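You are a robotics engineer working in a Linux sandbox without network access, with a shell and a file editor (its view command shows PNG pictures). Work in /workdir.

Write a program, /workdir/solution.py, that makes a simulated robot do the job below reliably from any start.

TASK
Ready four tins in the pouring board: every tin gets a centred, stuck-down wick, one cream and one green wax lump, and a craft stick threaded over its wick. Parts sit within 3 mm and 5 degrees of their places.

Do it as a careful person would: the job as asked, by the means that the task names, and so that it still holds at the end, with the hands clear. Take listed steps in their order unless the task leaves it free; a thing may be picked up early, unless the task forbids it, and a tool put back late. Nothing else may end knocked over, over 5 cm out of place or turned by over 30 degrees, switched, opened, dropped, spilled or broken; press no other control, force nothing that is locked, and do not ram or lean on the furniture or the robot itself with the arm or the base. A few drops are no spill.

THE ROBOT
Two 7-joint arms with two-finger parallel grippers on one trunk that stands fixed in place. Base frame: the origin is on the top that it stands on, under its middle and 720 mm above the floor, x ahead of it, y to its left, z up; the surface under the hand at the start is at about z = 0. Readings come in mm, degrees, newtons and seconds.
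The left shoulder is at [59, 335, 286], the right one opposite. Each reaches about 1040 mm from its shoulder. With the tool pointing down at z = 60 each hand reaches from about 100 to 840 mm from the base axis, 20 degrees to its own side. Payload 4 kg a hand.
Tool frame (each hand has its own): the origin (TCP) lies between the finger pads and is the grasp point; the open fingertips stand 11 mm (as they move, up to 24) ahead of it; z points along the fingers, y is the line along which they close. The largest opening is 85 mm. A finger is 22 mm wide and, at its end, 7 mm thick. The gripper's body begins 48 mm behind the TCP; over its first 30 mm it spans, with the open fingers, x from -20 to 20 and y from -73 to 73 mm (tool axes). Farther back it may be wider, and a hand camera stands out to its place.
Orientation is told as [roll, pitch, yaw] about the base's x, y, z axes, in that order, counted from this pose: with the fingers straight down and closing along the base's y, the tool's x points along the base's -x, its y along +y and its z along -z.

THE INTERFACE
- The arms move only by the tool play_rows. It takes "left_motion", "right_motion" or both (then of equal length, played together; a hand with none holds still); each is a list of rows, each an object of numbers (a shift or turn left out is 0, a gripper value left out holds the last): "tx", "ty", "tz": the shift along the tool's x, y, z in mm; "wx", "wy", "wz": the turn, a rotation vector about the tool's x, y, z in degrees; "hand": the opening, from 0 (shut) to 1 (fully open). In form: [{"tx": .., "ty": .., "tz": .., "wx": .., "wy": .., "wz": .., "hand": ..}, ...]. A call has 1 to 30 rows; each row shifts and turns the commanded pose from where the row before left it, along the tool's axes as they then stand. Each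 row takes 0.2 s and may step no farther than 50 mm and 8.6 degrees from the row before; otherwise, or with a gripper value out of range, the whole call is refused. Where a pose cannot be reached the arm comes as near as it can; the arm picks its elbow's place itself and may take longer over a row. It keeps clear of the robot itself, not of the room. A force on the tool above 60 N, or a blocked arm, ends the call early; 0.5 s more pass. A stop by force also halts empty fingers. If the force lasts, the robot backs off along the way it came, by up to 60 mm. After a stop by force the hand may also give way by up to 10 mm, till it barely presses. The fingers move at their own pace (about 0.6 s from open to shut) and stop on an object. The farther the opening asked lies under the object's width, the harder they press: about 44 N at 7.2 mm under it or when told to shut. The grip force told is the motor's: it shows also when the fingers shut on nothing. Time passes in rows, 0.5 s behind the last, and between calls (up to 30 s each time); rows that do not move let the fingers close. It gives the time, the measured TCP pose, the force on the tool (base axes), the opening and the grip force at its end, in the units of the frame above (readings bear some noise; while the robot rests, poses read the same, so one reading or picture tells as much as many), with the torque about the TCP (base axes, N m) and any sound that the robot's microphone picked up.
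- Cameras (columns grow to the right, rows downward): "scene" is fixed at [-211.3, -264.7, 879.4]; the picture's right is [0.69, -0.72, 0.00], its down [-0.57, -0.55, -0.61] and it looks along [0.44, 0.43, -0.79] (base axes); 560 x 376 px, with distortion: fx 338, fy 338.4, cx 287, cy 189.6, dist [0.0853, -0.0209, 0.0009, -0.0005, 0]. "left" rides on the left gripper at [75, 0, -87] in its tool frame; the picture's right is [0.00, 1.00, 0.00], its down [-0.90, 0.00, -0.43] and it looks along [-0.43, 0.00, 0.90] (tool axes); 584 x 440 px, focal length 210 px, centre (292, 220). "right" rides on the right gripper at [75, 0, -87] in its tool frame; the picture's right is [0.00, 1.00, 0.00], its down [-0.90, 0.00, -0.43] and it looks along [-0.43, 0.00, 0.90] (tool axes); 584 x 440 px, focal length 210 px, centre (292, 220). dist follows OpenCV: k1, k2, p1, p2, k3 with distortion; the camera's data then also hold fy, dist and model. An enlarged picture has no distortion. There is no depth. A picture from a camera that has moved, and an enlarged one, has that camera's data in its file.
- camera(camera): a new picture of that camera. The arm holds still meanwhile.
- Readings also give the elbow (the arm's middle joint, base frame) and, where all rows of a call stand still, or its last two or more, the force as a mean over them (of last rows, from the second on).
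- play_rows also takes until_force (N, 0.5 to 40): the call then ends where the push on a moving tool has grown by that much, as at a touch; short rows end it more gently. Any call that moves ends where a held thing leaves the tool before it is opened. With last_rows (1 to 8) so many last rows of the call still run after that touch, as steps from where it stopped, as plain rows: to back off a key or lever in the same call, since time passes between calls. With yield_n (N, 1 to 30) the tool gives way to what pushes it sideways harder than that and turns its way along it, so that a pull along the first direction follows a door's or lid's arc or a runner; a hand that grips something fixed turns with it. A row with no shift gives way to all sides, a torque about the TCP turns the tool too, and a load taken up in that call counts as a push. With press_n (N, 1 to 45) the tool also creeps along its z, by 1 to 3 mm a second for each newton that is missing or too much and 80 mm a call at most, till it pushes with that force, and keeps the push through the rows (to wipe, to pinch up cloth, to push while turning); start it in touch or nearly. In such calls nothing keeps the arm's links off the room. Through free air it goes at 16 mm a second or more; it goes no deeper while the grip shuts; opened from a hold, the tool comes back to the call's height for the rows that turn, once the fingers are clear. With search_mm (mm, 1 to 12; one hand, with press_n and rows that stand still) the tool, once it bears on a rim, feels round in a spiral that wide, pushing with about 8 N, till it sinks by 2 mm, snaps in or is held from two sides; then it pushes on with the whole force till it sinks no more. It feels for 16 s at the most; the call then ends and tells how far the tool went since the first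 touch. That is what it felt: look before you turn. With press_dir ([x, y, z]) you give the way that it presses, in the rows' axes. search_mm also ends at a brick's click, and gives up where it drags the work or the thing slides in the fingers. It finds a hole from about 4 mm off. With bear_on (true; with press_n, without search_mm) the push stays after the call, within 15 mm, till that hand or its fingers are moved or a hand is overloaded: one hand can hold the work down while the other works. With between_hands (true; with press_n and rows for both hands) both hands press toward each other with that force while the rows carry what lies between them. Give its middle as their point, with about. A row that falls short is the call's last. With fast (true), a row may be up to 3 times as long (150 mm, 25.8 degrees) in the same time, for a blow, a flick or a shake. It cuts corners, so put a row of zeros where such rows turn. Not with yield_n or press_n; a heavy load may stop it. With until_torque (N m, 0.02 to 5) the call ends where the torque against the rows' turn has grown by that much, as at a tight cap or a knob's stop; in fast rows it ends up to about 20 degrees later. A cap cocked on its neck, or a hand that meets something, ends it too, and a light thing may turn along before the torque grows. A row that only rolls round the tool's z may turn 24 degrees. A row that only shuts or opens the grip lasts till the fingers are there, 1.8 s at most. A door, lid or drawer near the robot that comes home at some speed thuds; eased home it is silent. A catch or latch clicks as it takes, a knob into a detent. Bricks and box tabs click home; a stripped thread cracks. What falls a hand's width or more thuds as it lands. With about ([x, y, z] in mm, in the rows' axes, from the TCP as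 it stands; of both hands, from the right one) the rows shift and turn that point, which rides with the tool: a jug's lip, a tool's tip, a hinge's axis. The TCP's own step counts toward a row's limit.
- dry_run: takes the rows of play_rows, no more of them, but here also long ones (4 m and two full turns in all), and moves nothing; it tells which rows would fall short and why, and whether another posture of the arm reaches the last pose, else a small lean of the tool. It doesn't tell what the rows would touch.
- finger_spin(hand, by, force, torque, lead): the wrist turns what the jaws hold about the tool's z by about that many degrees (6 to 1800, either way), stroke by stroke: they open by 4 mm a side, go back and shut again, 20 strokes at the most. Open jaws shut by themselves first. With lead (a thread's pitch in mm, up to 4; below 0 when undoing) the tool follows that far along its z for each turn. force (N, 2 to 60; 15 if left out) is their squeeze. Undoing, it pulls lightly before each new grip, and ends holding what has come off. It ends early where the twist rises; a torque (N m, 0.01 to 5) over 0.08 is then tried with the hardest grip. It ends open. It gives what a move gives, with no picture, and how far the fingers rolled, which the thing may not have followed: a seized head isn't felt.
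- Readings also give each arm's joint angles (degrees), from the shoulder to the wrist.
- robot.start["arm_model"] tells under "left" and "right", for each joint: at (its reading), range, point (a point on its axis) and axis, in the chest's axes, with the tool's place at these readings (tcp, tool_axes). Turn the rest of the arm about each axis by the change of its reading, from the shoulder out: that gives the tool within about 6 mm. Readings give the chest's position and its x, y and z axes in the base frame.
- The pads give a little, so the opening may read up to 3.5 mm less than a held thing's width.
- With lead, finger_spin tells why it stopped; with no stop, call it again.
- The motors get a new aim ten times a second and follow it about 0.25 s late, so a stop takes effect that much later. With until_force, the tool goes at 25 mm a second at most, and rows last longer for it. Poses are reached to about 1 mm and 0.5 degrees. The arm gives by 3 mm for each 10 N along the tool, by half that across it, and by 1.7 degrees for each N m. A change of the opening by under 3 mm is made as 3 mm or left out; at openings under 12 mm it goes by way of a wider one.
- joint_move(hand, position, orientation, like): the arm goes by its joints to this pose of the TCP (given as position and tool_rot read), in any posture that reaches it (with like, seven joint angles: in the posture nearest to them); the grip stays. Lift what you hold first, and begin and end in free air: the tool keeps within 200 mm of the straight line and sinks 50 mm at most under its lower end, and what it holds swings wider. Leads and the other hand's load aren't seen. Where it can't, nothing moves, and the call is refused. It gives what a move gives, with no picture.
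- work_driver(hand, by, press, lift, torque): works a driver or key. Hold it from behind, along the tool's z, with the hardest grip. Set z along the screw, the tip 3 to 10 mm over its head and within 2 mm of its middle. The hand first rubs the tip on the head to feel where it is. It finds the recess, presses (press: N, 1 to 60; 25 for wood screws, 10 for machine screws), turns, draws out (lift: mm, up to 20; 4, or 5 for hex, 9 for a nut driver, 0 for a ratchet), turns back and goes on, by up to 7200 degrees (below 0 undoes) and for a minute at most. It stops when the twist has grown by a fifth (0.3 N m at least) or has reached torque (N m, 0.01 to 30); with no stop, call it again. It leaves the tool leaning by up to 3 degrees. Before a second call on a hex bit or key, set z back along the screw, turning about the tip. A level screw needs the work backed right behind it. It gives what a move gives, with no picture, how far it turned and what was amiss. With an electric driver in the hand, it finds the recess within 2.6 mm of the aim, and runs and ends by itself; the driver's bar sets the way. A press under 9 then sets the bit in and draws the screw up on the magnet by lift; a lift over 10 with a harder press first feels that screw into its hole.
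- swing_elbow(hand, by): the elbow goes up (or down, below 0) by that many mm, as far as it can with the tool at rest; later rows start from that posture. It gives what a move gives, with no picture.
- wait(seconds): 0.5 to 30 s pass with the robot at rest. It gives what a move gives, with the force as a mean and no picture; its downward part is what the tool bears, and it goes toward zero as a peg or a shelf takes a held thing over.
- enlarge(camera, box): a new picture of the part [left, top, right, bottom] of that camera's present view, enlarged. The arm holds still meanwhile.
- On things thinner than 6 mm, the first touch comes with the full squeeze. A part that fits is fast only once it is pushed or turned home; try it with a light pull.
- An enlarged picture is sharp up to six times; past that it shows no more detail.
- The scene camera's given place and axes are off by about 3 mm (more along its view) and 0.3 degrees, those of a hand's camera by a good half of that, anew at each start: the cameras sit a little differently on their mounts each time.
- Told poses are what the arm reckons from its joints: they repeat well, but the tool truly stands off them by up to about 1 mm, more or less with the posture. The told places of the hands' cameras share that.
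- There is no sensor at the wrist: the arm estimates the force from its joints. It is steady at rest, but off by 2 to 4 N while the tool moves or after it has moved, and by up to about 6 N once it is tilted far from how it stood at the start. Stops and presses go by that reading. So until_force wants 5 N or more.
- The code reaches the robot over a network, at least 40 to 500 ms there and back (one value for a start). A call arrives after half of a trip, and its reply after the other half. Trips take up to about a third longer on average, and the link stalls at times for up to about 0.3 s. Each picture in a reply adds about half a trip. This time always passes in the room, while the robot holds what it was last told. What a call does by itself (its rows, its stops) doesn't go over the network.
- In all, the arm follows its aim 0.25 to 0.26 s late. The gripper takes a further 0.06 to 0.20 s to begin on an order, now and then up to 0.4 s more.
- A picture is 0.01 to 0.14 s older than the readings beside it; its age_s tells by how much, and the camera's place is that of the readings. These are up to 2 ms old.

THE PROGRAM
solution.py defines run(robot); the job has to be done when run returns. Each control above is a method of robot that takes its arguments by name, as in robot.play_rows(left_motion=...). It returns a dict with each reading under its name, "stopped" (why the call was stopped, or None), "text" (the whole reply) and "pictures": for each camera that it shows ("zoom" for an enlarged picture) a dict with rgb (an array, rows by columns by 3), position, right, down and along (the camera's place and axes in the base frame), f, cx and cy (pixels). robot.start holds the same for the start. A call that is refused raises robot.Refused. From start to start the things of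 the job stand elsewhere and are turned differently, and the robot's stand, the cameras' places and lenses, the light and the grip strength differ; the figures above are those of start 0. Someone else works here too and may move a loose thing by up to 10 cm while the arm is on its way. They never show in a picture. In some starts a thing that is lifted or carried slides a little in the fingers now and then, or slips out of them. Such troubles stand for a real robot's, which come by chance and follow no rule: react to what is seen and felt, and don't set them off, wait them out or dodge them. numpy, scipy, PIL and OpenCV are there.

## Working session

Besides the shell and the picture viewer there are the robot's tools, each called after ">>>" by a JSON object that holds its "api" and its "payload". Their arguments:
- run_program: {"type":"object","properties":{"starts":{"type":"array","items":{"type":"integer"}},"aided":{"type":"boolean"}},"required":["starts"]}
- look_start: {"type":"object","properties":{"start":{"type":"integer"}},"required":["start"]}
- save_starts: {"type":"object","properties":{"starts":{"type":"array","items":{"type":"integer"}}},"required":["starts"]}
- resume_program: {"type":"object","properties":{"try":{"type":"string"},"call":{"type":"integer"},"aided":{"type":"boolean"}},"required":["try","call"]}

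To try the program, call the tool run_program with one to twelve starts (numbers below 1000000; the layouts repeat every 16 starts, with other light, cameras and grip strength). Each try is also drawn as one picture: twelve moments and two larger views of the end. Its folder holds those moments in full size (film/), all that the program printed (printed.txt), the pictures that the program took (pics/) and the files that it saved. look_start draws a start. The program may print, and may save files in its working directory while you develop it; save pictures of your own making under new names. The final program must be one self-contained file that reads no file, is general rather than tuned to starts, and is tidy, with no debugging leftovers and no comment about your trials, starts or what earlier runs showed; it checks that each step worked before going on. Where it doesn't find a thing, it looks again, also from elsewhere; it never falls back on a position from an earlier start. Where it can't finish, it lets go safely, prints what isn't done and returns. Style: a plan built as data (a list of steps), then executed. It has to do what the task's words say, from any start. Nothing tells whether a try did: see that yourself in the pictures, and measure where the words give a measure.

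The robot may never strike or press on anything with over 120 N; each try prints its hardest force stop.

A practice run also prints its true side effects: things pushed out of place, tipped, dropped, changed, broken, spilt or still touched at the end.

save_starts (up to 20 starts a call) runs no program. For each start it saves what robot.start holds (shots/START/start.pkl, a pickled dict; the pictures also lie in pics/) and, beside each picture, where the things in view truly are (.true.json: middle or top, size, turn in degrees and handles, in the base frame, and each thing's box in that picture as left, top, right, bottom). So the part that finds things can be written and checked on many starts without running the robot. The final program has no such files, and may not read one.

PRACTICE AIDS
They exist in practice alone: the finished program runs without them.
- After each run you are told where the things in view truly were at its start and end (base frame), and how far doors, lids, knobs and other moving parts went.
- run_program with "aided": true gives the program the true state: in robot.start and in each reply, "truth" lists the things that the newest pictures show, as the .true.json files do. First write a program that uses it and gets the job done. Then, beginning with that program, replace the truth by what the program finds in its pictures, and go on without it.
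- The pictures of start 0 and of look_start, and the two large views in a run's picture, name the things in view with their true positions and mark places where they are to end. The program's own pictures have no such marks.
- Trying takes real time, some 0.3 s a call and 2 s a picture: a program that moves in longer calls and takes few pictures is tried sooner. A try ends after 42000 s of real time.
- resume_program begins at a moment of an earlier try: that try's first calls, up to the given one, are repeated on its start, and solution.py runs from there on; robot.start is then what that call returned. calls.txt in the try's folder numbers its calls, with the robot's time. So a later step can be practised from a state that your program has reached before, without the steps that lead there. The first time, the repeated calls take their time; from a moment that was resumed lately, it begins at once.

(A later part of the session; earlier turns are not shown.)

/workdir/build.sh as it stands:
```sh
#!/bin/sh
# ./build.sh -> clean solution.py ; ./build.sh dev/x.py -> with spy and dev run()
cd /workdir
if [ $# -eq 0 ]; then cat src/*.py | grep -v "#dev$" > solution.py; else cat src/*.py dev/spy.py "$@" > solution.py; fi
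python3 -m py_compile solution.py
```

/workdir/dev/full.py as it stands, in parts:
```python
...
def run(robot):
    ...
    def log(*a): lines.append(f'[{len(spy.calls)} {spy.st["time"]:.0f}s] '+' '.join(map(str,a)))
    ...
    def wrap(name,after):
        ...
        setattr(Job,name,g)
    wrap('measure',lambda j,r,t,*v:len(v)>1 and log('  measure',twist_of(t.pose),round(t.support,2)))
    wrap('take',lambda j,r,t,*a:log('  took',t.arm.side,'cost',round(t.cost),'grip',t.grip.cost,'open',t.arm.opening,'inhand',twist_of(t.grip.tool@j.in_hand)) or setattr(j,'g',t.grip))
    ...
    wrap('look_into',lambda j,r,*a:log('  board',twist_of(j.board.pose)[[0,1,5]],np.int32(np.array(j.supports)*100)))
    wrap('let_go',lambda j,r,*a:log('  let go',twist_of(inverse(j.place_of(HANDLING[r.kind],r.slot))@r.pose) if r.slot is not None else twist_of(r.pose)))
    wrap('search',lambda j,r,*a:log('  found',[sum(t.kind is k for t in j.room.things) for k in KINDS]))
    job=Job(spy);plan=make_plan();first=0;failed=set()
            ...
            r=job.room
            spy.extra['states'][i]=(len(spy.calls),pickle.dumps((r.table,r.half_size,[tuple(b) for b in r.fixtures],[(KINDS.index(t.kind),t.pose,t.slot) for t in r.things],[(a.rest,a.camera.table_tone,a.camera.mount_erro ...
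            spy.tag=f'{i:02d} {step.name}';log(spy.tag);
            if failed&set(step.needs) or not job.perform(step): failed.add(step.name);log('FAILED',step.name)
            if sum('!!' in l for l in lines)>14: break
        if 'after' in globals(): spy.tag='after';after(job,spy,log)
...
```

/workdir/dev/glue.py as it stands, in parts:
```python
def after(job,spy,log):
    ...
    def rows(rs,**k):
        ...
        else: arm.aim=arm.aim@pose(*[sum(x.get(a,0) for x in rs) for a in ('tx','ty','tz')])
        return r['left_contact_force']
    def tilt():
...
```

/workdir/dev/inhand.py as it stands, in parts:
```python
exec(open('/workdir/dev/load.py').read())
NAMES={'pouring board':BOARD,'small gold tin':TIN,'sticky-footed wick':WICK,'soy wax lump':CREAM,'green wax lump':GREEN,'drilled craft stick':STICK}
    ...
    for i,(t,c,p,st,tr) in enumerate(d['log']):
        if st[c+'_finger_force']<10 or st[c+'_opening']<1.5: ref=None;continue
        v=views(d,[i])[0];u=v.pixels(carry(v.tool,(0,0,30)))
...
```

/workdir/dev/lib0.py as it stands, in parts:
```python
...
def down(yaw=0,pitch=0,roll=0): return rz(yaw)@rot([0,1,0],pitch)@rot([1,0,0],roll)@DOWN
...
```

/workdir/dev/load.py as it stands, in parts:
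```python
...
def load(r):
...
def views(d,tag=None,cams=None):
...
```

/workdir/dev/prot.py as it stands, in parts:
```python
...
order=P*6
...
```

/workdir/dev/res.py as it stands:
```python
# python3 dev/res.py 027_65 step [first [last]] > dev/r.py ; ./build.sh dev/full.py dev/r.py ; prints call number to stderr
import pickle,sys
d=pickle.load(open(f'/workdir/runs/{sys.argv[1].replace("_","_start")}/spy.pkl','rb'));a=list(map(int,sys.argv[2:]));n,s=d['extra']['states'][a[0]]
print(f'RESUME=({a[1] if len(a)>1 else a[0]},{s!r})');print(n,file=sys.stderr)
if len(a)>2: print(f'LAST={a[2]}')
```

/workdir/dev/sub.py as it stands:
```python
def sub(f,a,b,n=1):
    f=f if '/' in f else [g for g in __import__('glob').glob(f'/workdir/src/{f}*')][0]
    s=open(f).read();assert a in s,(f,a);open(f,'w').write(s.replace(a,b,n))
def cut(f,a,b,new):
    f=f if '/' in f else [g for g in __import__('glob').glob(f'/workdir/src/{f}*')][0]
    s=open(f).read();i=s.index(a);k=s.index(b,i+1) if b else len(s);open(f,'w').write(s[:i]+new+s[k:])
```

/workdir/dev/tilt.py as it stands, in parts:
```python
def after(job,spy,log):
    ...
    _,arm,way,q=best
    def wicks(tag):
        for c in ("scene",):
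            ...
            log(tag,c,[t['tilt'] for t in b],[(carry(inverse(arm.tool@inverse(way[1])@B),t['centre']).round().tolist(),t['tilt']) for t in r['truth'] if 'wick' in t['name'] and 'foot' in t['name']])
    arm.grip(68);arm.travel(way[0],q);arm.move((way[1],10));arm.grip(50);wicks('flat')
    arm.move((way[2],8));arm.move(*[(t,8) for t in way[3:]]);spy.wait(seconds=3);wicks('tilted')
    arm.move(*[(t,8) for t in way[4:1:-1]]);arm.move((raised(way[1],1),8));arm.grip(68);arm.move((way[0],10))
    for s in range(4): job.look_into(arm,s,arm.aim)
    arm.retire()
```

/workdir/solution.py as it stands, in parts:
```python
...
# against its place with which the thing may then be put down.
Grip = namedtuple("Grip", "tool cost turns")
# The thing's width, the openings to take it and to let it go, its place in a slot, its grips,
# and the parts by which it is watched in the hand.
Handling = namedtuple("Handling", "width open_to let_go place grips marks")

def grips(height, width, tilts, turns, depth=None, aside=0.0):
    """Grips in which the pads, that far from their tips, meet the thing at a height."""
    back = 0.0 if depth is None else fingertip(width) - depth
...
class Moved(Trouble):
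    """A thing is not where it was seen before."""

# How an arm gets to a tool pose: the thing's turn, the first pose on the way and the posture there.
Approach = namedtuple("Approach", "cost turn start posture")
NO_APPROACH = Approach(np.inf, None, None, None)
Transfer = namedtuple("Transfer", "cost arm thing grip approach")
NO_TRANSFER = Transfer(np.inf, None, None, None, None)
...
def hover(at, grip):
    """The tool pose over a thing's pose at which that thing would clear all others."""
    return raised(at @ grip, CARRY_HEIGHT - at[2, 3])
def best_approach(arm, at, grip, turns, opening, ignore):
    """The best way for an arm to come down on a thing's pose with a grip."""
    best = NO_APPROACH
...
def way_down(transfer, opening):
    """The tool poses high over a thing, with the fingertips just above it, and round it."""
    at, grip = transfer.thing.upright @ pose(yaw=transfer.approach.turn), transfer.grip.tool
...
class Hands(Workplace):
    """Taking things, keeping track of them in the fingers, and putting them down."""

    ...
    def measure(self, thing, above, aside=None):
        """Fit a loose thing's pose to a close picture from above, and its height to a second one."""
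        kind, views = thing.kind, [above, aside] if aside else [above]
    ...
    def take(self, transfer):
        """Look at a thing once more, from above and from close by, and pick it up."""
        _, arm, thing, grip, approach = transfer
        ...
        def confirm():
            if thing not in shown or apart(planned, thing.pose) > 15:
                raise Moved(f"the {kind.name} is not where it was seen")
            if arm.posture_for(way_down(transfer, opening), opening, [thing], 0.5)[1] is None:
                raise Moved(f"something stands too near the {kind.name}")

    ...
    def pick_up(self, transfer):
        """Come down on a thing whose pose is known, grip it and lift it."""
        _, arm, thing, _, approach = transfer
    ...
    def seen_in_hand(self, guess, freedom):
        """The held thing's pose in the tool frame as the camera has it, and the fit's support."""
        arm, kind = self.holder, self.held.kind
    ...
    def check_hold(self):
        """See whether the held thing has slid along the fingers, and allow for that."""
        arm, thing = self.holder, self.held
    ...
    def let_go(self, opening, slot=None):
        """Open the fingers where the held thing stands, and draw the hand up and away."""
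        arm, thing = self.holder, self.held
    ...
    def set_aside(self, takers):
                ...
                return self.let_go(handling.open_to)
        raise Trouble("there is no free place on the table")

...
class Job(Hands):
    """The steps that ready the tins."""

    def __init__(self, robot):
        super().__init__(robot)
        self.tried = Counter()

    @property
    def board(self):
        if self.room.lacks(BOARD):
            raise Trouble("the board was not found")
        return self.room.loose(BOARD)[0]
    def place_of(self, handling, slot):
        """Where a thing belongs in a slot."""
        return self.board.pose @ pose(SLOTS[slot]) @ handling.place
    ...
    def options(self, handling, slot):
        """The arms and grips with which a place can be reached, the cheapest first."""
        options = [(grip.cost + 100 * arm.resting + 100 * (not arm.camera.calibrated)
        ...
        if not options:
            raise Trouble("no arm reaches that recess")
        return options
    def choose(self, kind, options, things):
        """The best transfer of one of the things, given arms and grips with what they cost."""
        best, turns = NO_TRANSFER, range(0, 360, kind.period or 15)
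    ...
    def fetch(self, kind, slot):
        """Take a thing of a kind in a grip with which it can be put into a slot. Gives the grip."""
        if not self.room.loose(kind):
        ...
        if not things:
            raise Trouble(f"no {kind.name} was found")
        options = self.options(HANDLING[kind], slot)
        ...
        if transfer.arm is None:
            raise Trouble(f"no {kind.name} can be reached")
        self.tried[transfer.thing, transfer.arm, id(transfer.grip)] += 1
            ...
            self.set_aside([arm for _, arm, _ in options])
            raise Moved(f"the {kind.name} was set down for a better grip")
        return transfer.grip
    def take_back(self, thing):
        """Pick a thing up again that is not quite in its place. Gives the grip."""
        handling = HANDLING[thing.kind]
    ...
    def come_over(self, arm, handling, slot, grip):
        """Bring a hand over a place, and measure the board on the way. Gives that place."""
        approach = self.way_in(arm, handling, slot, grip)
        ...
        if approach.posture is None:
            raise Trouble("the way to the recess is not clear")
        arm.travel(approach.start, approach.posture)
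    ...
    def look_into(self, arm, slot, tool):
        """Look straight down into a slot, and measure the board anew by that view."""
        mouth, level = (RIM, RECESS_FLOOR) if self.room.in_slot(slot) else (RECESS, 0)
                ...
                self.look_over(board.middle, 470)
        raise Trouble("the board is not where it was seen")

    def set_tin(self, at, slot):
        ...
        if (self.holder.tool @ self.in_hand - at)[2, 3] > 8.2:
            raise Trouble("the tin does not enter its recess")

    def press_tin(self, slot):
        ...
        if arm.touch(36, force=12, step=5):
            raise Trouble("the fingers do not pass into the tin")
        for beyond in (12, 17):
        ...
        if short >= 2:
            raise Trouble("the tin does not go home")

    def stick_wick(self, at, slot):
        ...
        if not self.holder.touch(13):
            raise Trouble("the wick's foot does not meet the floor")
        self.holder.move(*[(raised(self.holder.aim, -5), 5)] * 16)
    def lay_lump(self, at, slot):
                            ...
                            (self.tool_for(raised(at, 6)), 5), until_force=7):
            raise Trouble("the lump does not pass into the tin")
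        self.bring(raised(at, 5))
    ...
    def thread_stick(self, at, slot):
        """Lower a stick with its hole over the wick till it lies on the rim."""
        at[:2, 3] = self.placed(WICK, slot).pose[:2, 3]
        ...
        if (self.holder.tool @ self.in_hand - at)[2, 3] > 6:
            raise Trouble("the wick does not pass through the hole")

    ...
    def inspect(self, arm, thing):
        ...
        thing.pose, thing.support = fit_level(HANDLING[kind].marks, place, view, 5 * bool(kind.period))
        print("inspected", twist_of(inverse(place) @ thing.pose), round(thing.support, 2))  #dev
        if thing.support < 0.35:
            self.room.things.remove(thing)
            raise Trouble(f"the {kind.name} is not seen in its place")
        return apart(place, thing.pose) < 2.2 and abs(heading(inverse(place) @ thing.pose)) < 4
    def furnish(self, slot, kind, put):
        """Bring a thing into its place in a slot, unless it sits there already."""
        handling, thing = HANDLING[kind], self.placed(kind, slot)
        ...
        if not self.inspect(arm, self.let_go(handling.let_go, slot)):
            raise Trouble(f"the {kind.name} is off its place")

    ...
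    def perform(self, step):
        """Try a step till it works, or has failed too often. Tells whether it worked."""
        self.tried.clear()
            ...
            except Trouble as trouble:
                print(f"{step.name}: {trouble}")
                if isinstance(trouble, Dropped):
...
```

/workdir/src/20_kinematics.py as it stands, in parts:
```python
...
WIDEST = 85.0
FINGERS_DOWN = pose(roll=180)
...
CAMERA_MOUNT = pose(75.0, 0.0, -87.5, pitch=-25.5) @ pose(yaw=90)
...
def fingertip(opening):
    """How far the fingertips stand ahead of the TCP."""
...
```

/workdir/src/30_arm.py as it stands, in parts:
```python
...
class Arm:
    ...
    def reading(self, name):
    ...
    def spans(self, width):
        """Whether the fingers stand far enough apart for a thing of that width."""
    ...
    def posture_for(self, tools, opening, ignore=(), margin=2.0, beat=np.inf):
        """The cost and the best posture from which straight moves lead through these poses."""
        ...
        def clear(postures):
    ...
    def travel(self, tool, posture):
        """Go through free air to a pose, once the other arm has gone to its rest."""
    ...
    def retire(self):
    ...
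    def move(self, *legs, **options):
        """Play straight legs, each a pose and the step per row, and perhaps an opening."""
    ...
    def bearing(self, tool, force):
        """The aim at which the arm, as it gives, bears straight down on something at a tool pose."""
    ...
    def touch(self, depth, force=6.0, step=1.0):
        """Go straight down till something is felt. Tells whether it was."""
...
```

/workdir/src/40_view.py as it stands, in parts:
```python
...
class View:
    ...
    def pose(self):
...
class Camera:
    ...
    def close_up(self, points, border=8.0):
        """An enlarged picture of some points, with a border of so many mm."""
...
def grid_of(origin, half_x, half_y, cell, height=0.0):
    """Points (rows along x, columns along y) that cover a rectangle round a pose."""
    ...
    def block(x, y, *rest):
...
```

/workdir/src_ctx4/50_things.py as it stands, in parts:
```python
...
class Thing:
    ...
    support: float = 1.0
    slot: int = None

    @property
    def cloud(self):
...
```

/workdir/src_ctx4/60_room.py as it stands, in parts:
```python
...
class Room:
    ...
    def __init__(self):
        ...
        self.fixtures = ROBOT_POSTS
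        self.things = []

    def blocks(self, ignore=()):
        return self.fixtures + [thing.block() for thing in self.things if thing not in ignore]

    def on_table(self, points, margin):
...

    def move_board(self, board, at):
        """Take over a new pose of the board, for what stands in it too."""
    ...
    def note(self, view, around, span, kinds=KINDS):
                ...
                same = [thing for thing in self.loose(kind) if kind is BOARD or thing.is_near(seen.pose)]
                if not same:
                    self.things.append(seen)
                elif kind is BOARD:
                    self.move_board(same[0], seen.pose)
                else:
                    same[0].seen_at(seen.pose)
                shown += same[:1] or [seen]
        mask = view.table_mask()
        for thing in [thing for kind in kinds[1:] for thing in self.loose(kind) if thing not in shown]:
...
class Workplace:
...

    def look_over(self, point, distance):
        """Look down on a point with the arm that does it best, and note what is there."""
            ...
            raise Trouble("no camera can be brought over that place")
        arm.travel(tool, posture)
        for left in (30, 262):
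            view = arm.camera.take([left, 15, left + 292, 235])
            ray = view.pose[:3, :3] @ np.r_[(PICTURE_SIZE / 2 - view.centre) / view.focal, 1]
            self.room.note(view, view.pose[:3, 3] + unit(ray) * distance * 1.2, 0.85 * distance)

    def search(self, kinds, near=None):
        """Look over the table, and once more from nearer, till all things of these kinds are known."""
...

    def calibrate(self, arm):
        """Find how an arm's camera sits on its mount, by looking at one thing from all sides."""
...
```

View /workdir/pics/m.png

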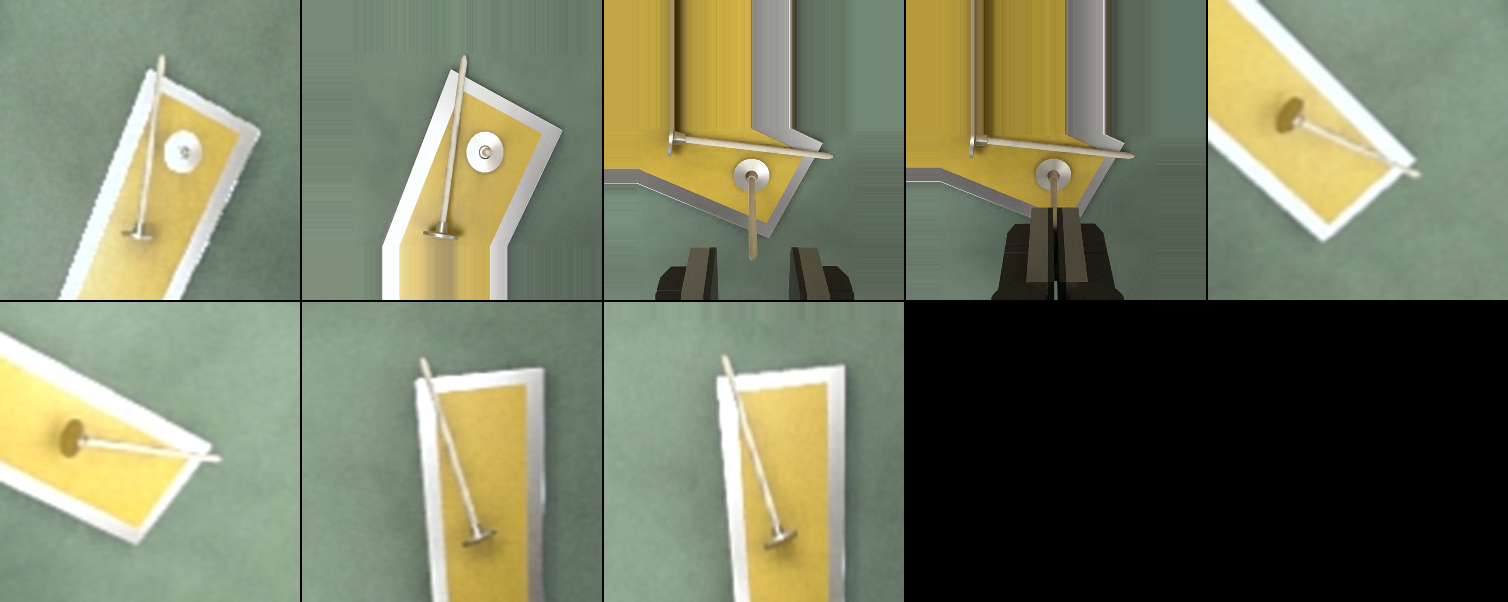

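```bash
cd /workdir && cat > src/70_job.py <<'E'


# ------------------------------------------------------------------ handling

RECESS_FLOOR, TIN_FLOOR, TIN_RIM = 8.0, 11.0, 48.0
CARRY_HEIGHT = 95.0
LUMP_RADIUS = 16.2
ANY_TURN = tuple(range(0, 360, 15))

# Where the tool stands in a held thing's frame, how unwelcome that is, and the turns
# against its place with which the thing may then be put down.
Grip = namedtuple("Grip", "tool cost turns")
# The thing's width, the openings to take it and to let it go, its place in a slot and how far it
# may be seen off that, its grips, those that will do to set it aside, and the parts to watch it by.
Handling = namedtuple("Handling", "width open_to let_go place within grips makeshifts marks")


def grips(height, width, tilts, turns, depth, aside=0.0):
    """Grips in which the pads, that far from their tips, meet the thing at a height."""
    return [Grip(pose(aside, 0, height, pitch=tilt) @ FINGERS_DOWN @ pose(z=depth - fingertip(width)),
                 5 * abs(tilt) + 2 * max(0, tilt) + 20 * np.clip(aside, 0, 12), turns) for tilt in tilts]


TIN_GRIPS = grips(25, 59, (0, -15, 15, -30, 30, -45, -58), ANY_TURN, 7)
WICK_GRIPS = grips(56, 2, (0, -15, 15, -30, 30), ANY_TURN, 9)
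# A lump is held off its middle, so that the fingers fit into the tin's mouth.
LUMP_GRIPS = grips(5, 16, [0], (0,), 0, -12.5) + grips(5, 16, [0], (180,), 0, 12.5)
LUMP_MAKESHIFTS = [grip for tilt in (0, -20, 20, -35, 35, -48, -60)
                   for grip in grips(9 + abs(tilt) / 8, 16, [tilt], ANY_TURN, 5)]
STICK_GRIPS = grips(1, 18, (0, -12, 12), (0, 180), 4, -4)
STICK_MAKESHIFTS = [grip for aside in (-4, -14, -24, -34, -44, 14, 24, 34, 44)
                    for grip in grips(1, 18, [0], ANY_TURN, 2, aside)]
HANDLING = {
    TIN: Handling(58.9, 78, 70, pose(z=RECESS_FLOOR), 0, TIN_GRIPS, TIN_GRIPS, [MOUTH]),
    WICK: Handling(2.4, 20, 14, pose(z=TIN_FLOOR), 1.3, WICK_GRIPS, WICK_GRIPS, [FOOT]),
    CREAM: Handling(16, 27, 19, pose(-LUMP_RADIUS, 0, TIN_FLOOR, 180), 2.5,
                    LUMP_GRIPS, LUMP_MAKESHIFTS, CREAM.parts),
    GREEN: Handling(16, 27, 19, pose(LUMP_RADIUS, 0, TIN_FLOOR), 2.5,
                    LUMP_GRIPS, LUMP_MAKESHIFTS, GREEN.parts),
    STICK: Handling(18, 29, 23, pose(z=TIN_RIM, yaw=90), 2.3, STICK_GRIPS, STICK_MAKESHIFTS, STICK.parts),
}
ON_FLOOR = HANDLING[WICK]._replace(let_go=0, grips=grips(0, 0, (0, -10, 10), ANY_TURN, 0))
OVER_STICK = HANDLING[WICK]._replace(grips=grips(60, 2, (0, -10, 10), ANY_TURN, 5))


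class Moved(Trouble):
    """A thing is not where it was seen before."""


class Hopeless(Trouble):
    """Trying again at once would not help."""


# How an arm gets to a tool pose: the thing's turn, the first pose on the way and the posture there.
Approach = namedtuple("Approach", "cost turn start posture")
NO_APPROACH = Approach(np.inf, None, None, None)
Transfer = namedtuple("Transfer", "cost arm thing grip approach")
NO_TRANSFER = Transfer(np.inf, None, None, None, None)


def cheaper(first, second):
    return second if second.cost < first.cost else first


def hover(at, grip):
    """The tool pose over a thing's pose at which that thing would clear all others."""
    return raised(at @ grip, CARRY_HEIGHT - at[2, 3])


def tips_above(tool, opening, height):
    """A tool pose, raised as far as need be for the fingertips to stay over a height."""
    corners = [(x, 0, fingertip(opening)) for x in (-11, 11)]
    return raised(tool, max(0, height - carry(tool, corners)[:, 2].min()))


def best_approach(arm, at, grip, turns, opening, ignore):
    """The best way for an arm to come down on a thing's pose with a grip."""
    best = NO_APPROACH
    for turn in turns:
        turned = at @ pose(yaw=turn)
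        way = [hover(turned, grip), tips_above(turned @ grip, opening, 0)]
        cost, posture = arm.posture_for(way, opening, ignore, beat=best.cost)
        best = cheaper(best, Approach(cost, turn, way[0], posture))
    return best


def way_down(transfer, opening):
    """The tool poses high over a thing, with the fingertips just above it, and round it."""
    at, grip = transfer.thing.upright @ pose(yaw=transfer.approach.turn), transfer.grip.tool
    return [hover(at, grip), *(tips_above(at @ grip, opening, height)
                               for height in (transfer.thing.block().top + 8, 0))]


class Hands(Workplace):
    """Taking things, keeping track of them in the fingers, and putting them down."""

    def __init__(self, robot):
        super().__init__(robot)
        self.holder = self.held = self.in_hand = self.as_seen = None
        self.vacated = []

    def measure(self, thing, *views):
        """Fit a loose thing's pose to a close picture from above, and its height to a second one."""
        kind, turn = thing.kind, 8 * bool(thing.kind.period)
        at, support = fit(kind.parts, thing.upright, views, (4, 4, 3, 0, 0, turn))
        level = min(kind.rests_at, key=lambda height: abs(height - at[2, 3]))
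        at, askew = fit_level(kind.parts, raised(at, level - at[2, 3]), views[0], turn)[0], False
        if support < 0.85 and kind.period:
            leaning = fit(kind.parts, thing.pose, views, (4, 4, 3, 20, 20, turn))
            if leaning[1] > support + 0.1 and lean(leaning[0]) > 5:
                (at, support), askew = leaning, True
        last, last_support = fit(kind.parts, at, views[-1:], (4, 4, 0.5, 0, 0, turn))
        self.supports = (support, last_support, apart(at, last))  #dev
        if min(support, last_support) < 0.5 or apart(at, last) > 3:
            return False
        thing.pose, thing.support, thing.askew = at, support, askew
        return len(views) > 1 or support > 0.85 * kind.proof

    def take(self, transfer):
        """Look at a thing once more, from above and from close by, and pick it up."""
        _, arm, thing, _, approach = transfer
        kind, opening = thing.kind, HANDLING[thing.kind].open_to
        planned, askew = thing.pose, thing.askew

        def confirm():
            if apart(planned, thing.pose) > 15 or thing.askew > askew:
                raise Moved(f"the {kind.name} does not lie as it was seen")
            if arm.posture_for(way_down(transfer, opening), opening, [thing], 0.5)[1] is None:
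                raise Moved(f"something stands too near the {kind.name}")

        arm.grip(opening)
        self.look_down(arm, thing.middle, approach.start)
        self.room.note(arm.camera.take(), thing.middle, 150)
        above = arm.camera.close_up(thing.cloud)
        if thing not in self.room.things or not self.measure(thing, above):
            self.room.strike_off(thing)
            raise Moved(f"the {kind.name} is not where it was seen")
        confirm()
        arm.travel(approach.start, approach.posture)
        arm.move(*[(tool, 25) for tool in way_down(transfer, opening)[:2]])
        if not self.measure(thing, above, arm.camera.close_up(thing.cloud)):
            raise Moved(f"the {kind.name} does not lie as it was seen")
        confirm()
        self.pick_up(transfer)

    def pick_up(self, transfer):
        """Come down on a thing whose pose is known, grip it and lift it."""
        _, arm, thing, _, approach = transfer
        name, handling, opening = thing.kind.name, HANDLING[thing.kind], arm.opening
        _, just_above, goal = way_down(transfer, opening)
        arm.move((just_above, 15))
        over_table = tips_above(goal, opening, 3)
        if not arm.move((over_table, 5), until_force=9) and over_table[2, 3] > goal[2, 3] + 2:
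            arm.touch(9)
        if arm.aim[2, 3] > goal[2, 3] + 3.5:
            raise Moved(f"the fingers met something beside the {name}")
        arm.grip(max(0, handling.width - 7.5))
        if not arm.spans(handling.width) or arm.opening > 1.4 * handling.width + 1:
            arm.grip(opening)
            raise Moved(f"the fingers missed the {name}")
        in_hand = inverse(arm.tool) @ thing.upright @ pose(yaw=approach.turn)
        in_hand[1, 3] = 0
        self.room.things.remove(thing)
        self.hold(arm, Thing(thing.kind, thing.pose), in_hand)
        self.as_seen, _ = self.seen_in_hand(in_hand, (3, 3, 3, 0, 1, 1))
        arm.move((raised(arm.aim, 5), 1.3), (raised(arm.aim, CARRY_HEIGHT - thing.pose[2, 3]), 25))

    def hold(self, arm, thing, in_hand):
        self.holder, self.held, self.in_hand = arm, thing, in_hand
        points = Thing(thing.kind, in_hand).cloud[::9]
        arm.load = np.column_stack([points, np.full(len(points), 3.0)])
        arm.load_width = HANDLING[thing.kind].width

    def forget_held(self):
        self.holder.load, self.holder.load_width = np.zeros((0, 4)), 0.0
        self.holder = self.held = self.in_hand = None

    def seen_in_hand(self, guess, freedom):
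        """The held thing's pose in the tool frame as the camera has it, and the fit's support."""
        arm, kind = self.holder, self.held.kind
        view = arm.camera.close_up(Thing(kind, arm.tool @ guess).cloud)
        tool = view.told @ inverse(CAMERA_MOUNT)
        marks = [(carry(guess, cloud), change) for cloud, change in HANDLING[kind].marks]
        moved, support = fit(marks, tool, [view], freedom, 7)
        return inverse(tool) @ moved @ guess, support

    def check_hold(self):
        """See whether the held thing has slid along the fingers, and allow for that."""
        now, self.held.support = self.seen_in_hand(self.as_seen, (0, 0.5, 5, 0, 0, 0))
        self.slide = (now - self.as_seen)[:3, 3]  #dev
        if abs(now - self.as_seen)[2, 3] > 1:
            self.hold(self.holder, self.held, now @ inverse(self.as_seen) @ self.in_hand)
            self.as_seen = now

    def bring(self, *legs, **options):
        """Carry the held thing along straight legs. Tells whether that ended at a touch."""
        return self.holder.move(*[(at @ inverse(self.in_hand), step) for at, step in legs], **options)

    def height_over(self, at):
        return (self.holder.tool @ self.in_hand - at)[2, 3]

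    def hand_over(self, slot=None):
        """Count the held thing as standing where it is now."""
        thing = Thing(self.held.kind, self.holder.tool @ self.in_hand, slot=slot)
        print("let go", twist_of(thing.pose if slot is None else inverse(self.place_of(HANDLING[thing.kind], slot)) @ thing.pose))  #dev
        thing.pose = thing.upright
        self.forget_held()
        self.room.things.append(thing)
        return thing

    def let_go(self, slot=None):
        """Open the fingers where the held thing stands, and draw the hand up and away."""
        arm, thing = self.holder, self.hand_over(slot)
        handling = HANDLING[thing.kind]
        arm.grip(handling.open_to if slot is None else handling.let_go)
        arm.move((raised(arm.aim, CARRY_HEIGHT - thing.pose[2, 3]), 12))

    def free_places(self, kind):
        """Where a thing may be put: poses from which its like were taken, and poses on bare table."""
        room = self.room

        def gaps(points):
            return block_gaps(np.c_[points, np.zeros(len(points))][:, None], room.blocks())

        points = grid_of(room.table, *room.half_size, 10.0)
        bare = bare_table(self.overviews, points).astype(np.uint8)
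        points = points[::3, ::3][cv2.distanceTransform(bare, cv2.DIST_L2, 3)[::3, ::3] > 6]
        return ([thing.pose for thing in self.vacated if thing.kind is kind and gaps([thing.middle]) > 30],
                [pose(*point) for point in points[room.on_table(points, 90) & (gaps(points) > 70)]])

    def set_aside(self, takers):
        """Put the held thing down where one of these arms can take it well."""
        arm, kind = self.holder, self.held.kind

        def cost(at):
            off_range = {other: max(0, abs(length(at[:2, 3] - other.linkage.shoulder[:2]) - 480) - 150)
                         for other in self.arms}
            return min(map(off_range.get, takers)) + off_range[arm] + 0.1 * apart(at, arm.tool)

        own, bare = (sorted(places, key=cost) for places in self.free_places(kind))
        own_turns = range(0, 360, kind.period or 15)
        for at, turns in ([(at, own_turns) for at in own if kind in (WICK, STICK)]
                          + [(at, ANY_TURN) for at in bare[:150:3]]):
            approach = best_approach(arm, at, inverse(self.in_hand), turns, HANDLING[kind].open_to, ())
            if approach.cost < 300:
                arm.travel(approach.start, approach.posture)
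                self.bring((raised(at @ pose(yaw=approach.turn), 12), 25))
                arm.touch(at[2, 3] + 15, step=2)
                return self.let_go()
        raise Trouble("there is no free place on the table")


# ------------------------------------------------------------------ the job

TRIES = 8


class Job(Hands):
    """The steps that ready the tins."""

    def __init__(self, robot):
        super().__init__(robot)
        self.tried = Counter()

    @property
    def board(self):
        return self.room.loose(BOARD)[0]

    def placed(self, kind, slot):
        return next((thing for thing in self.room.in_slot(slot) if thing.kind is kind), None)

    def place_of(self, handling, slot):
        """Where a thing belongs in a slot."""
        return self.board.pose @ pose(SLOTS[slot]) @ handling.place

    def way_in(self, arm, handling, slot, grip):
        return best_approach(arm, self.place_of(handling, slot), grip.tool, grip.turns, handling.let_go,
                             self.room.in_slot(slot) + [self.board] * bool(self.room.in_slot(slot)))

    def options(self, handling, slot):
        """The arms and grips with which a place can be reached, the cheapest first."""
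        options = [(grip.cost + 100 * arm.resting + 100 * (not arm.camera.calibrated)
                    + self.way_in(arm, handling, slot, grip).cost, arm, grip)
                   for arm in self.arms for grip in handling.grips]
        options = sorted((option for option in options if option[0] < np.inf), key=lambda o: o[0])
        if not options:
            raise Hopeless("no arm reaches that recess")
        return options

    def choose(self, things, options):
        """The best transfer of one of the things, given arms and grips with what they cost."""
        best = NO_TRANSFER
        for grip_cost, arm, grip in sorted(options, key=lambda option: option[0]):
            for thing in things:
                cost = grip_cost + 300 * (1 - thing.support) + 150 * self.tried[thing, arm, id(grip)]
                if cost < best.cost:
                    approach = best_approach(arm, thing.upright, grip.tool,
                                             range(0, 360, thing.kind.period or 15),
                                             HANDLING[thing.kind].open_to, [thing])
                    best = cheaper(best, Transfer(cost + approach.cost, arm, thing, grip, approach))
        return best

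    def fetch(self, kind, slot):
        """Take a thing of a kind in a grip with which it can be put into a slot. Gives the grip."""
        if not self.room.loose(kind):
            self.search([kind])
        things = self.room.loose(kind)
        if not things:
            raise Hopeless(f"no {kind.name} was found")
        options = self.options(HANDLING[kind], slot)
        transfer = direct = self.choose([thing for thing in things if not thing.askew], options)
        if direct.arm is None:
            transfer = self.choose(things, [(grip.cost + 100 * arm.resting, arm, grip)
                                            for arm in self.arms for grip in HANDLING[kind].makeshifts])
        if transfer.arm is None:
            for thing in things:
                self.room.strike_off(thing)
            raise Trouble(f"no {kind.name} can be reached")
        self.tried[transfer.thing, transfer.arm, id(transfer.grip)] += 1
        self.calibrate(transfer.arm)
        self.take(transfer)
        if transfer is not direct:
            self.set_aside([arm for _, arm, _ in options])
            raise Moved(f"the {kind.name} was set down for a better grip")
        self.vacated.append(transfer.thing)
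        return transfer.grip

    def take_back(self, thing):
        """Pick a thing up again that is not quite in its place. Gives the grip."""
        handling = HANDLING[thing.kind]
        cost, arm, grip = self.options(handling, thing.slot)[0]
        approach = self.way_in(arm, handling, thing.slot, grip)
        arm.grip(handling.let_go + 1)
        arm.travel(approach.start, approach.posture)
        self.pick_up(Transfer(cost, arm, thing, grip, approach))
        return grip

    def come_over(self, arm, handling, slot, grip):
        """Bring a hand over a place, and measure the board on the way. Gives that place."""
        approach = self.way_in(arm, handling, slot, grip)
        if approach.posture is not None:
            self.look_into(arm, slot, approach.start)
            approach = self.way_in(arm, handling, slot, grip)
        if approach.posture is None:
            raise Trouble("the way to the recess is not clear")
        arm.travel(approach.start, approach.posture)
        return self.place_of(handling, slot) @ pose(yaw=approach.turn)

    def look_into(self, arm, slot, tool):
        """Look straight down into a slot, and measure the board anew by that view."""
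        mouth, level = (RIM, RECESS_FLOOR) if self.room.in_slot(slot) else (RECESS, 0)
        board, seat = self.board, pose(SLOTS[slot], 0, level)
        for _ in range(3):
            self.look_down(arm, carry(board.pose, (SLOTS[slot], 0, TIN_FLOOR)), tool)
            view = arm.camera.close_up(carry(board.pose @ seat, mouth[0]), 30)
            by_edges, edge_support = fit(BOARD.parts, board.pose, [view], (4, 4, 3, 0, 0, 3), 7)
            guess = raised(by_edges, -by_edges[2, 3]) @ seat
            at, support = fit_level([mouth], guess, view, reach=10)
            self.supports = (edge_support, support)  #dev
            if min(edge_support, support) > 0.5 and abs(inverse(guess) @ at)[1, 3] < 4:
                self.room.move_board(board, at @ inverse(seat))
                return view
            if board not in self.room.note(arm.camera.take(), board.middle, 150, [BOARD]):
                self.look_over(board.middle, 470, wide=True)
        raise Trouble("the board is not where it was seen")

    def set_tin(self, at, slot):
        self.bring((raised(at, 15), 25))
        self.holder.touch(19, force=10, step=1.5)
        if self.height_over(at) > 8.2:
            raise Trouble("the tin does not enter its recess")
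        self.let_go(slot)

    def press_tin(self, slot):
        """Push a tin home, with the shut fingers on its floor, till it sinks no more."""
        _, arm, grip = self.options(ON_FLOOR, slot)[0]
        arm.grip(0)
        home = self.come_over(arm, ON_FLOOR, slot, grip) @ grip.tool
        above, short = arm.aim, [np.inf]
        arm.move((raised(home, 48), 25))
        if arm.touch(36, force=12, step=5):
            raise Trouble("the fingers do not pass into the tin")
        for force in (36, 46, 50, 52, 52):
            aim = arm.bearing(raised(home, min(short[-1], 2.0)), force)
            arm.move((aim, 2.5), *[(aim, 1)] * 3)
            short.append(arm.tool[2, 3] - home[2, 3])
            print("pressed", (arm.tool - home)[:3, 3], arm.reading("contact_force"))  #dev
            if short[-2] - 0.4 < short[-1] < 0.8:
                break
        arm.move((raised(home, 2), 5), (above, 20))
        if short[-1] > 2:
            raise Trouble("the tin does not go home")

    @staticmethod
    def press_wick(arm):
        """Press the gripped wick on the floor, and keep pressing till the fingers are off it."""
        if not arm.touch(13):
            raise Trouble("the wick's foot does not meet the floor")
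        above, pressed = raised(arm.aim, 55), arm.bearing(arm.aim, 5)
        arm.load_width = 0.0
        arm.move((pressed, 5), *[(pressed, 1)] * 5, (raised(pressed, -8), 2, HANDLING[WICK].let_go))
        return above

    def stick_wick(self, at, slot):
        arm = self.holder
        self.bring((raised(at, 5), 20))
        above = self.press_wick(arm)
        self.hand_over(slot).pose = at
        arm.move((raised(arm.aim, 16), 8), (above, 15))

    def lay_lump(self, at, slot):
        """Pass the tin's mouth nearer to its middle, then go out past the wick's foot and down."""
        middle = self.place_of(ON_FLOOR, slot)
        outward = unit((at - middle)[:3, 3])
        entry = pose(*-3.2 * outward) @ at
        at = pose(*outward * (0.9 + 0.5 * outward @ (self.placed(WICK, slot).pose - middle)[:3, 3])) @ at
        self.bring((raised(entry, 70), 25), (raised(entry, 46), 12))
        if self.bring((raised(entry, 26), 5), (raised(at, 16), 4), (raised(at, 5), 5), until_force=7):
            raise Trouble("the lump does not pass into the tin")
        self.holder.touch(5.5)
        self.let_go(slot)

    def thread_stick(self, at, slot):
        """Lower a stick with its hole over the wick till it lies on the rim."""
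        at[:2, 3] = self.placed(WICK, slot).pose[:2, 3]
        for shift in ((0, 0), (0, 2), (0, -2), (2, 0), (-2, 0)):
            over = at @ pose(*shift)
            self.bring((raised(over, 34), 20))
            self.bring((raised(over, 26), 1), (raised(at, 0.5), 3), until_force=6)
            if self.height_over(at) < 6:
                return self.let_go(slot)
            print("blocked:", self.height_over(at))  #dev
            self.bring((raised(over, 34), 5))
        raise Trouble("the wick does not pass through the hole")

    def secure_wick(self, slot):
        """Press a wick down once more, since the least touch of the stick can loosen it."""
        self.furnish(slot, STICK)
        _, arm, grip = self.options(OVER_STICK, slot)[0]
        arm.grip(OVER_STICK.let_go)
        at = self.come_over(arm, OVER_STICK, slot, grip)
        at[:2, 3] = self.placed(WICK, slot).pose[:2, 3]
        arm.move((raised(at, 14) @ grip.tool, 25))
        if arm.touch(14, force=9, step=5):
            raise Trouble("the fingers met the wick")
        arm.grip(0)
        if not arm.spans(OVER_STICK.width):
            raise Trouble("the fingers missed the wick")
        above = self.press_wick(arm)
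        arm.move((raised(arm.aim, 16), 8), (above, 15))
        if not self.sits_well(arm, self.placed(STICK, slot)):
            raise Trouble("the stick has shifted")

    def sits_well(self, arm, thing):
        """Look at a thing in its slot. Tells whether it is well within the tolerance."""
        kind, handling = thing.kind, HANDLING[thing.kind]
        view = self.look_into(arm, thing.slot, arm.aim)
        if kind is TIN:
            return True
        place, thing.support = self.place_of(handling, thing.slot), 0.0
        for x, y, yaw in itertools.product((0, -6, 6), (0, -7, 7), (0, -25, 25) if kind.period else [0]):
            at, support = fit_level(handling.marks, place @ pose(x, y, 0, yaw), view, 8 * bool(kind.period))
            if support > thing.support:
                thing.pose, thing.support = at, support
            if support > 0.75:
                break
        print("inspected", twist_of(inverse(place) @ thing.pose)[[0, 1, 5]], round(thing.support, 2))  #dev
        if thing.support < 0.45:
            self.room.strike_off(thing)
            raise Trouble(f"the {kind.name} is not seen in its place")
        return apart(place, thing.pose) < handling.within and abs(heading(inverse(place) @ thing.pose)) < 4

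    def furnish(self, slot, kind):
        """Bring a thing into its place in a slot, unless it sits there already."""
        handling, thing = HANDLING[kind], self.placed(kind, slot)
        if thing and self.sits_well(self.options(handling, slot)[0][1], thing):
            return
        grip = self.take_back(thing) if thing else self.fetch(kind, slot)
        arm = self.holder
        at = self.come_over(arm, handling, slot, grip)
        self.check_hold()
        {TIN: self.set_tin, WICK: self.stick_wick, CREAM: self.lay_lump, GREEN: self.lay_lump,
         STICK: self.thread_stick}[kind](at, slot)
        if not self.sits_well(arm, self.placed(kind, slot)):
            raise Trouble(f"the {kind.name} is off its place")

    def check_contents(self, slot):
        for kind in (WICK, CREAM, GREEN):
            self.furnish(slot, kind)

    def survey(self):
        if not self.overviews:
            self.map_room()
        self.search(KINDS)
        if self.room.lacks(BOARD):
            raise Hopeless("the board was not found")

    def clear_hands(self):
        """Lift the hands clear, and put down what one of them holds."""
        for arm in self.arms:
            if arm is not self.holder and arm.reading("finger_force") > 5:
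                arm.grip(min(WIDEST, arm.opening + 8))
            if arm.aim[2, 3] < 130:
                arm.move((raised(arm.aim, 135 - arm.aim[2, 3]), 12))
        if self.holder:
            self.set_aside(self.arms)

    def stand_back(self):
        for arm in self.arms:
            arm.retire()

    def perform(self, step):
        """Try a step till it works, or has failed too often. Tells whether it worked."""
        self.tried.clear()
        for _ in range(TRIES):
            try:
                if self.troubled:
                    self.clear_hands()
                self.troubled = False
                step.action(self, *step.arguments)
                return True
            except (Trouble, ValueError) as trouble:
                print(f"{step.name}: {trouble}")
                if not isinstance(trouble, Trouble): print(traceback.format_exc())  #dev
                self.troubled = True
                if isinstance(trouble, Dropped) and self.holder:
                    self.room.lose(self.held, self.holder.trail)
                    self.forget_held()
                if isinstance(trouble, Hopeless):
                    break
        return False
E
cat > src/90_run.py <<'E'


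# ------------------------------------------------------------------ the plan

Step = namedtuple("Step", "name needs action arguments")


def make_plan():
    """The steps in their order. Each needs the one before it in the same tin."""
    rounds = [
        [("set in", Job.furnish, TIN), ("pressed home", Job.press_tin)],
        [("wick", Job.furnish, WICK)],
        [("cream lump", Job.furnish, CREAM)],
        [("green lump", Job.furnish, GREEN)],
        [("contents checked", Job.check_contents)],
        [("stick", Job.furnish, STICK)],
        [("wick secured", Job.secure_wick)],
    ]
    plan = [Step("survey", None, Job.survey, ())]
    latest = ["survey"] * len(SLOTS)
    for stages, slot in itertools.product(rounds, range(len(SLOTS))):
        for stage, action, *arguments in stages:
            plan.append(Step(f"tin {slot + 1}, {stage}", latest[slot], action, (slot, *arguments)))
            latest[slot] = plan[-1].name
    return plan


def run(robot):
    job, plan, done = Job(robot), make_plan(), {None}
    for step in plan + plan:
        if step.name not in done and step.needs in done and job.perform(step):
            done.add(step.name)
    job.perform(Step("hands clear", None, Job.stand_back, ()))
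    undone = [step.name for step in plan if step.name not in done]
    print("Not done: " + "; ".join(undone) if undone else "All four tins are ready.")
E
python3 - <<'E'
exec(open('dev/sub.py').read())
sub('70','''        self.tried = Counter()
''','''        self.tried, self.troubled = Counter(), False
''')
sub('50','''    slot: int = None
''','''    slot: int = None
    askew: bool = False
''')
sub('60','''        self.things = []

''','''        self.things = []
        self.refuted = []
        self.clues = []

''')
sub('60','''    def move_board(self''','''    def strike_off(self, thing):
        """A close look did not show a thing: do not take a glance's word for it again."""
        self.things = [other for other in self.things if other is not thing]
        self.refuted.append(thing)
        self.clues.append((thing.kind, thing.middle))

    def lose(self, thing, way):
        """A thing has fallen somewhere between two points."""
        self.refuted = []
        self.clues += [(thing.kind, point * [1, 1, 0])
                       for point in np.linspace(*way[::-1], int(length(way[1] - way[0]) / 200) + 2)]

    def move_board(self''')
sub('60','''                if not same:
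                    self.things.append(seen)
''','''                if not same:
                    if any(thing.kind is kind and thing.is_near(seen.pose) for thing in self.refuted):
                        continue
                    self.things.append(seen)
''')
sub('60','''                else:
                    same[0].seen_at(seen.pose)
''','''                elif not same[0].askew:
                    same[0].seen_at(seen.pose)
''')
sub('60','''    def look_over(self, point, distance):''','''    def look_over(self, point, distance, wide=False):''')
sub('60','''        arm.travel(tool, posture)
        for left in (30, 262):''','''        arm.travel(tool, posture)
        if wide:
            self.room.note(arm.camera.take(), point, 0.6 * distance, [BOARD])
        for left in (30, 262):''')
cut('60','''    def search(self''','''    def calibrate(self''','''    def sweep(self, pitch, start=None):
        """Points all over the table, in an order that keeps the ways short."""
        room = self.room
        half_x, half_y = room.half_size
        points = carry(room.table, list(itertools.product(
            np.linspace(0.6 * pitch - half_x, half_x - 0.7 * pitch, round(2 * half_x / pitch)),
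            np.arange(half_y - 0.7 * pitch, -half_y, -pitch), [0])))
        points = [point for point in points
                  if room.on_table(point, -60) and length(point - (300, 200, 0)) < 850]
        here = points[0] if start is None else start
        while points:
            point = points.pop(int(np.argmin(length(np.array(points) - here))))
            here = (here + point) / 2
            yield point

    def search(self, kinds):
        """Look till all things of these kinds are known: where one was lost, all over, and nearer."""
        room = self.room
        clues = [point for kind, point in room.clues[::-1] if kind in kinds][:5]
        for distance, points in ((300, clues), (470, self.sweep(340, *clues[:1])),
                                 (300, self.sweep(210, *clues[:1]))):
            for point in points:
                with suppress(Trouble):
                    self.look_over(point, distance, wide=room.lacks(BOARD))
                if not any(map(room.lacks, kinds)):
                    return
            if points is not clues:
                room.refuted = []

''')
E
sed -i "s/'askew'//; s/(KINDS.index(t.kind),t.pose,t.slot)/(KINDS.index(t.kind),t.pose,t.slot)/" dev/full.py
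python3 - <<'E'
exec(open('/workdir/dev/sub.py').read())
f='/workdir/dev/full.py'
cut(f,"    wrap('let_go'","    wrap('search'","")
sub(f,"len(v)>1 and log('  measure',twist_of(t.pose),round(t.support,2))","(len(v)>1 or not r) and log('  measure',len(v),r,twist_of(t.pose),np.int32(np.array(j.supports)*100))")
sub(f,"failed&set(step.needs)","step.needs in failed")
sub(f,">14: break",">24: break")
f='/workdir/dev/tilt.py'
cut(f,"    def wicks(tag)","    arm.grip(68)","")
sub(f,";wicks('flat')","");sub(f,";wicks('tilted')","")
sub(f,"    for s in range(4): job.look_into(arm,s,arm.aim)\n","""    out=[]
    for s in range(4):
        v=job.look_into(arm,s,arm.aim);c=job.place_of(HANDLING[STICK],s)
        at,su=max((fit_level(STICK.parts,c@pose(x,0),v,8) for x in (0,-8,8,-16,16,-22,22)),key=lambda r:r[1])
        T=[t for t in spy.truth or [] if 'footed' in t['name'] and length((t['centre']-c[:3,3])[:2])<33]
        out.append((round(float(length((T[0]['centre']-c[:3,3])[:2])),1),T[0]['tilt']) if T else ('stick',round(apart(at,c),1),round(float(su),2)))
    log('TILT found',out)
""")
E
./build.sh dev/full.py dev/tilt.py && grep -n "near=\|settle\|LEVEL\|PRESSING" src/*.py
```

```text
(no output)
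```

```bash
cd /workdir && python3 - <<'E'
exec(open('dev/sub.py').read())
sub('70','''        self.take(transfer)
        if transfer is not direct:
            self.set_aside([arm for _, arm, _ in options])
            raise Moved(f"the {kind.name} was set down for a better grip")
        self.vacated.append(transfer.thing)
''','''        self.vacated += [direct.thing] if transfer is direct else []
        self.take(transfer)
        if transfer is not direct:
            self.set_aside([arm for _, arm, _ in options])
            raise Moved(f"the {kind.name} was set down for a better grip")
''')
sub('70','''        return ([thing.pose for thing in self.vacated if thing.kind is kind and gaps([thing.middle]) > 30],
''','''        return ([thing.pose for thing in self.vacated
                 if thing.kind is kind and thing.support and gaps([thing.middle]) > 30],
''')
sub('60','''        self.refuted.append(thing)
''','''        thing.support = 0.0
        self.refuted.append(thing)
''')
sub('70','goal[2, 3] + 3.5','goal[2, 3] + 4.5')
sub('70','''        level = min(kind.rests_at, key=lambda height: abs(height - at[2, 3]))
''','''        level = next((height for height in kind.rests_at if abs(height - at[2, 3]) < 3), max(0, at[2, 3]))
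''')
E
python3 dev/res.py 027_65 20 > dev/r.py; ./build.sh dev/full.py dev/r.py dev/tilt.py; grep -n "overviews" src/*.py dev/full.py
```

```text
src/60_room.py:94:        self.overviews = []
src/60_room.py:126:        self.overviews = views
src/70_job.py:226:        bare = bare_table(self.overviews, points).astype(np.uint8)
src/70_job.py:493:        if not self.overviews:498
```

```bash
cd /workdir && cat > dev/res.py <<'E'
# python3 dev/res.py 027_65 step [first [last]] > dev/r.py ; ./build.sh dev/full.py dev/r.py ; prints call number to stderr
exec(open('/workdir/dev/load.py').read())
r=sys.argv[1].replace("_","_start");d=load(r);a=list(map(int,sys.argv[2:]));n,s=d['extra']['states'][a[0]]
print(f'RESUME=({a[1] if len(a)>1 else a[0]},{s!r})');print(n,file=sys.stderr)
if len(a)>2: print(f'LAST={a[2]}')
T,H=pickle.loads(s)[:2];m=bare_table(views(d,range(6)),grid_of(T,*H,10.0))
print(f'def bare_table(v,c): return np.unpackbits(np.frombuffer({np.packbits(m).tobytes()!r},np.uint8))[:{m.size}].reshape({m.shape})')
E
python3 dev/res.py 027_65 20 > dev/r.py; ./build.sh dev/full.py dev/r.py dev/tilt.py
```

```text
498
```

>>> {"api": "resume_program", "payload": {"try": "027_start65", "call": 498, "aided": true}}

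```text
start 65: the program ran to its end; ended at 1123 s after 232 calls; force stops 0; side effects: none; picture: runs/033_start65/film.png
truly, at the start (base frame, mm): pouring board middle [393.0, 220.0, 9.0], turned -30.0 degrees; small gold tin middle [798.0, 402.0, 20.0], turned -14.0 degrees; sticky-footed wick middle [205.0, 207.0, 37.0], turned -72.0 degrees; soy wax lump middle [424.0, 455.0, 9.0], turned -88.0 degrees; green wax lump middle [600.0, 423.0, 9.0], turned -163.0 degrees; drilled craft stick middle [324.0, 69.0, 15.0], turned -129.0 degrees; small gold tin middle [612.0, 534.0, 20.0], turned -9.0 degrees; sticky-footed wick middle [162.0, 193.0, 37.0], turned -72.0 degrees; soy wax lump middle [587.0, 687.0, 9.0], turned -123.0 degrees; green wax lump middle [713.0, 527.0, 15.0], turned 174.0 degrees; drilled craft stick middle [294.0, 32.0, 15.0], turned -129.0 degrees; small gold tin middle [616.0, 307.0, 20.0], turned -87.0 degrees; sticky-footed wick middle [118.0, 179.0, 37.0], turned -72.0 degrees; soy wax lump middle [493.0, 536.0, 9.0], turned -170.0 degrees; green wax lump middle [767.0, 513.0, 15.0], turned -26.0 degrees; drilled craft stick middle [263.0, -5.0, 15.0], turned -129.0 degrees
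truly, at the end (base frame, mm): pouring board middle [394.0, 221.0, 9.0], turned -29.0 degrees; small gold tin middle [294.0, 277.0, 28.0], turned -164.0 degrees; soy wax lump middle [443.0, 208.0, 20.0], turned -64.0 degrees; drilled craft stick middle [493.0, 166.0, 49.0], turned -29.0 degrees; small gold tin middle [361.0, 239.0, 28.0], turned -84.0 degrees; soy wax lump middle [310.0, 272.0, 19.0], turned 152.0 degrees; green wax lump middle [352.0, 252.0, 19.0], turned -119.0 degrees; drilled craft stick middle [296.0, 278.0, 49.0], turned -29.0 degrees; small gold tin middle [493.0, 165.0, 28.0], turned -116.0 degrees; sticky-footed wick middle [362.0, 240.0, 44.0], turned -90.0 degrees; soy wax lump middle [374.0, 250.0, 19.0], turned -151.0 degrees; green wax lump middle [298.0, 294.0, 19.0], turned -11.0 degrees; drilled craft stick middle [363.0, 241.0, 49.0], turned -29.0 degrees; small gold tin middle [427.0, 202.0, 28.0], turned -107.0 degrees; sticky-footed wick middle [295.0, 277.0, 44.0], turned -91.0 degrees; soy wax lump middle [509.0, 162.0, 20.0], turned 61.0 degrees
```

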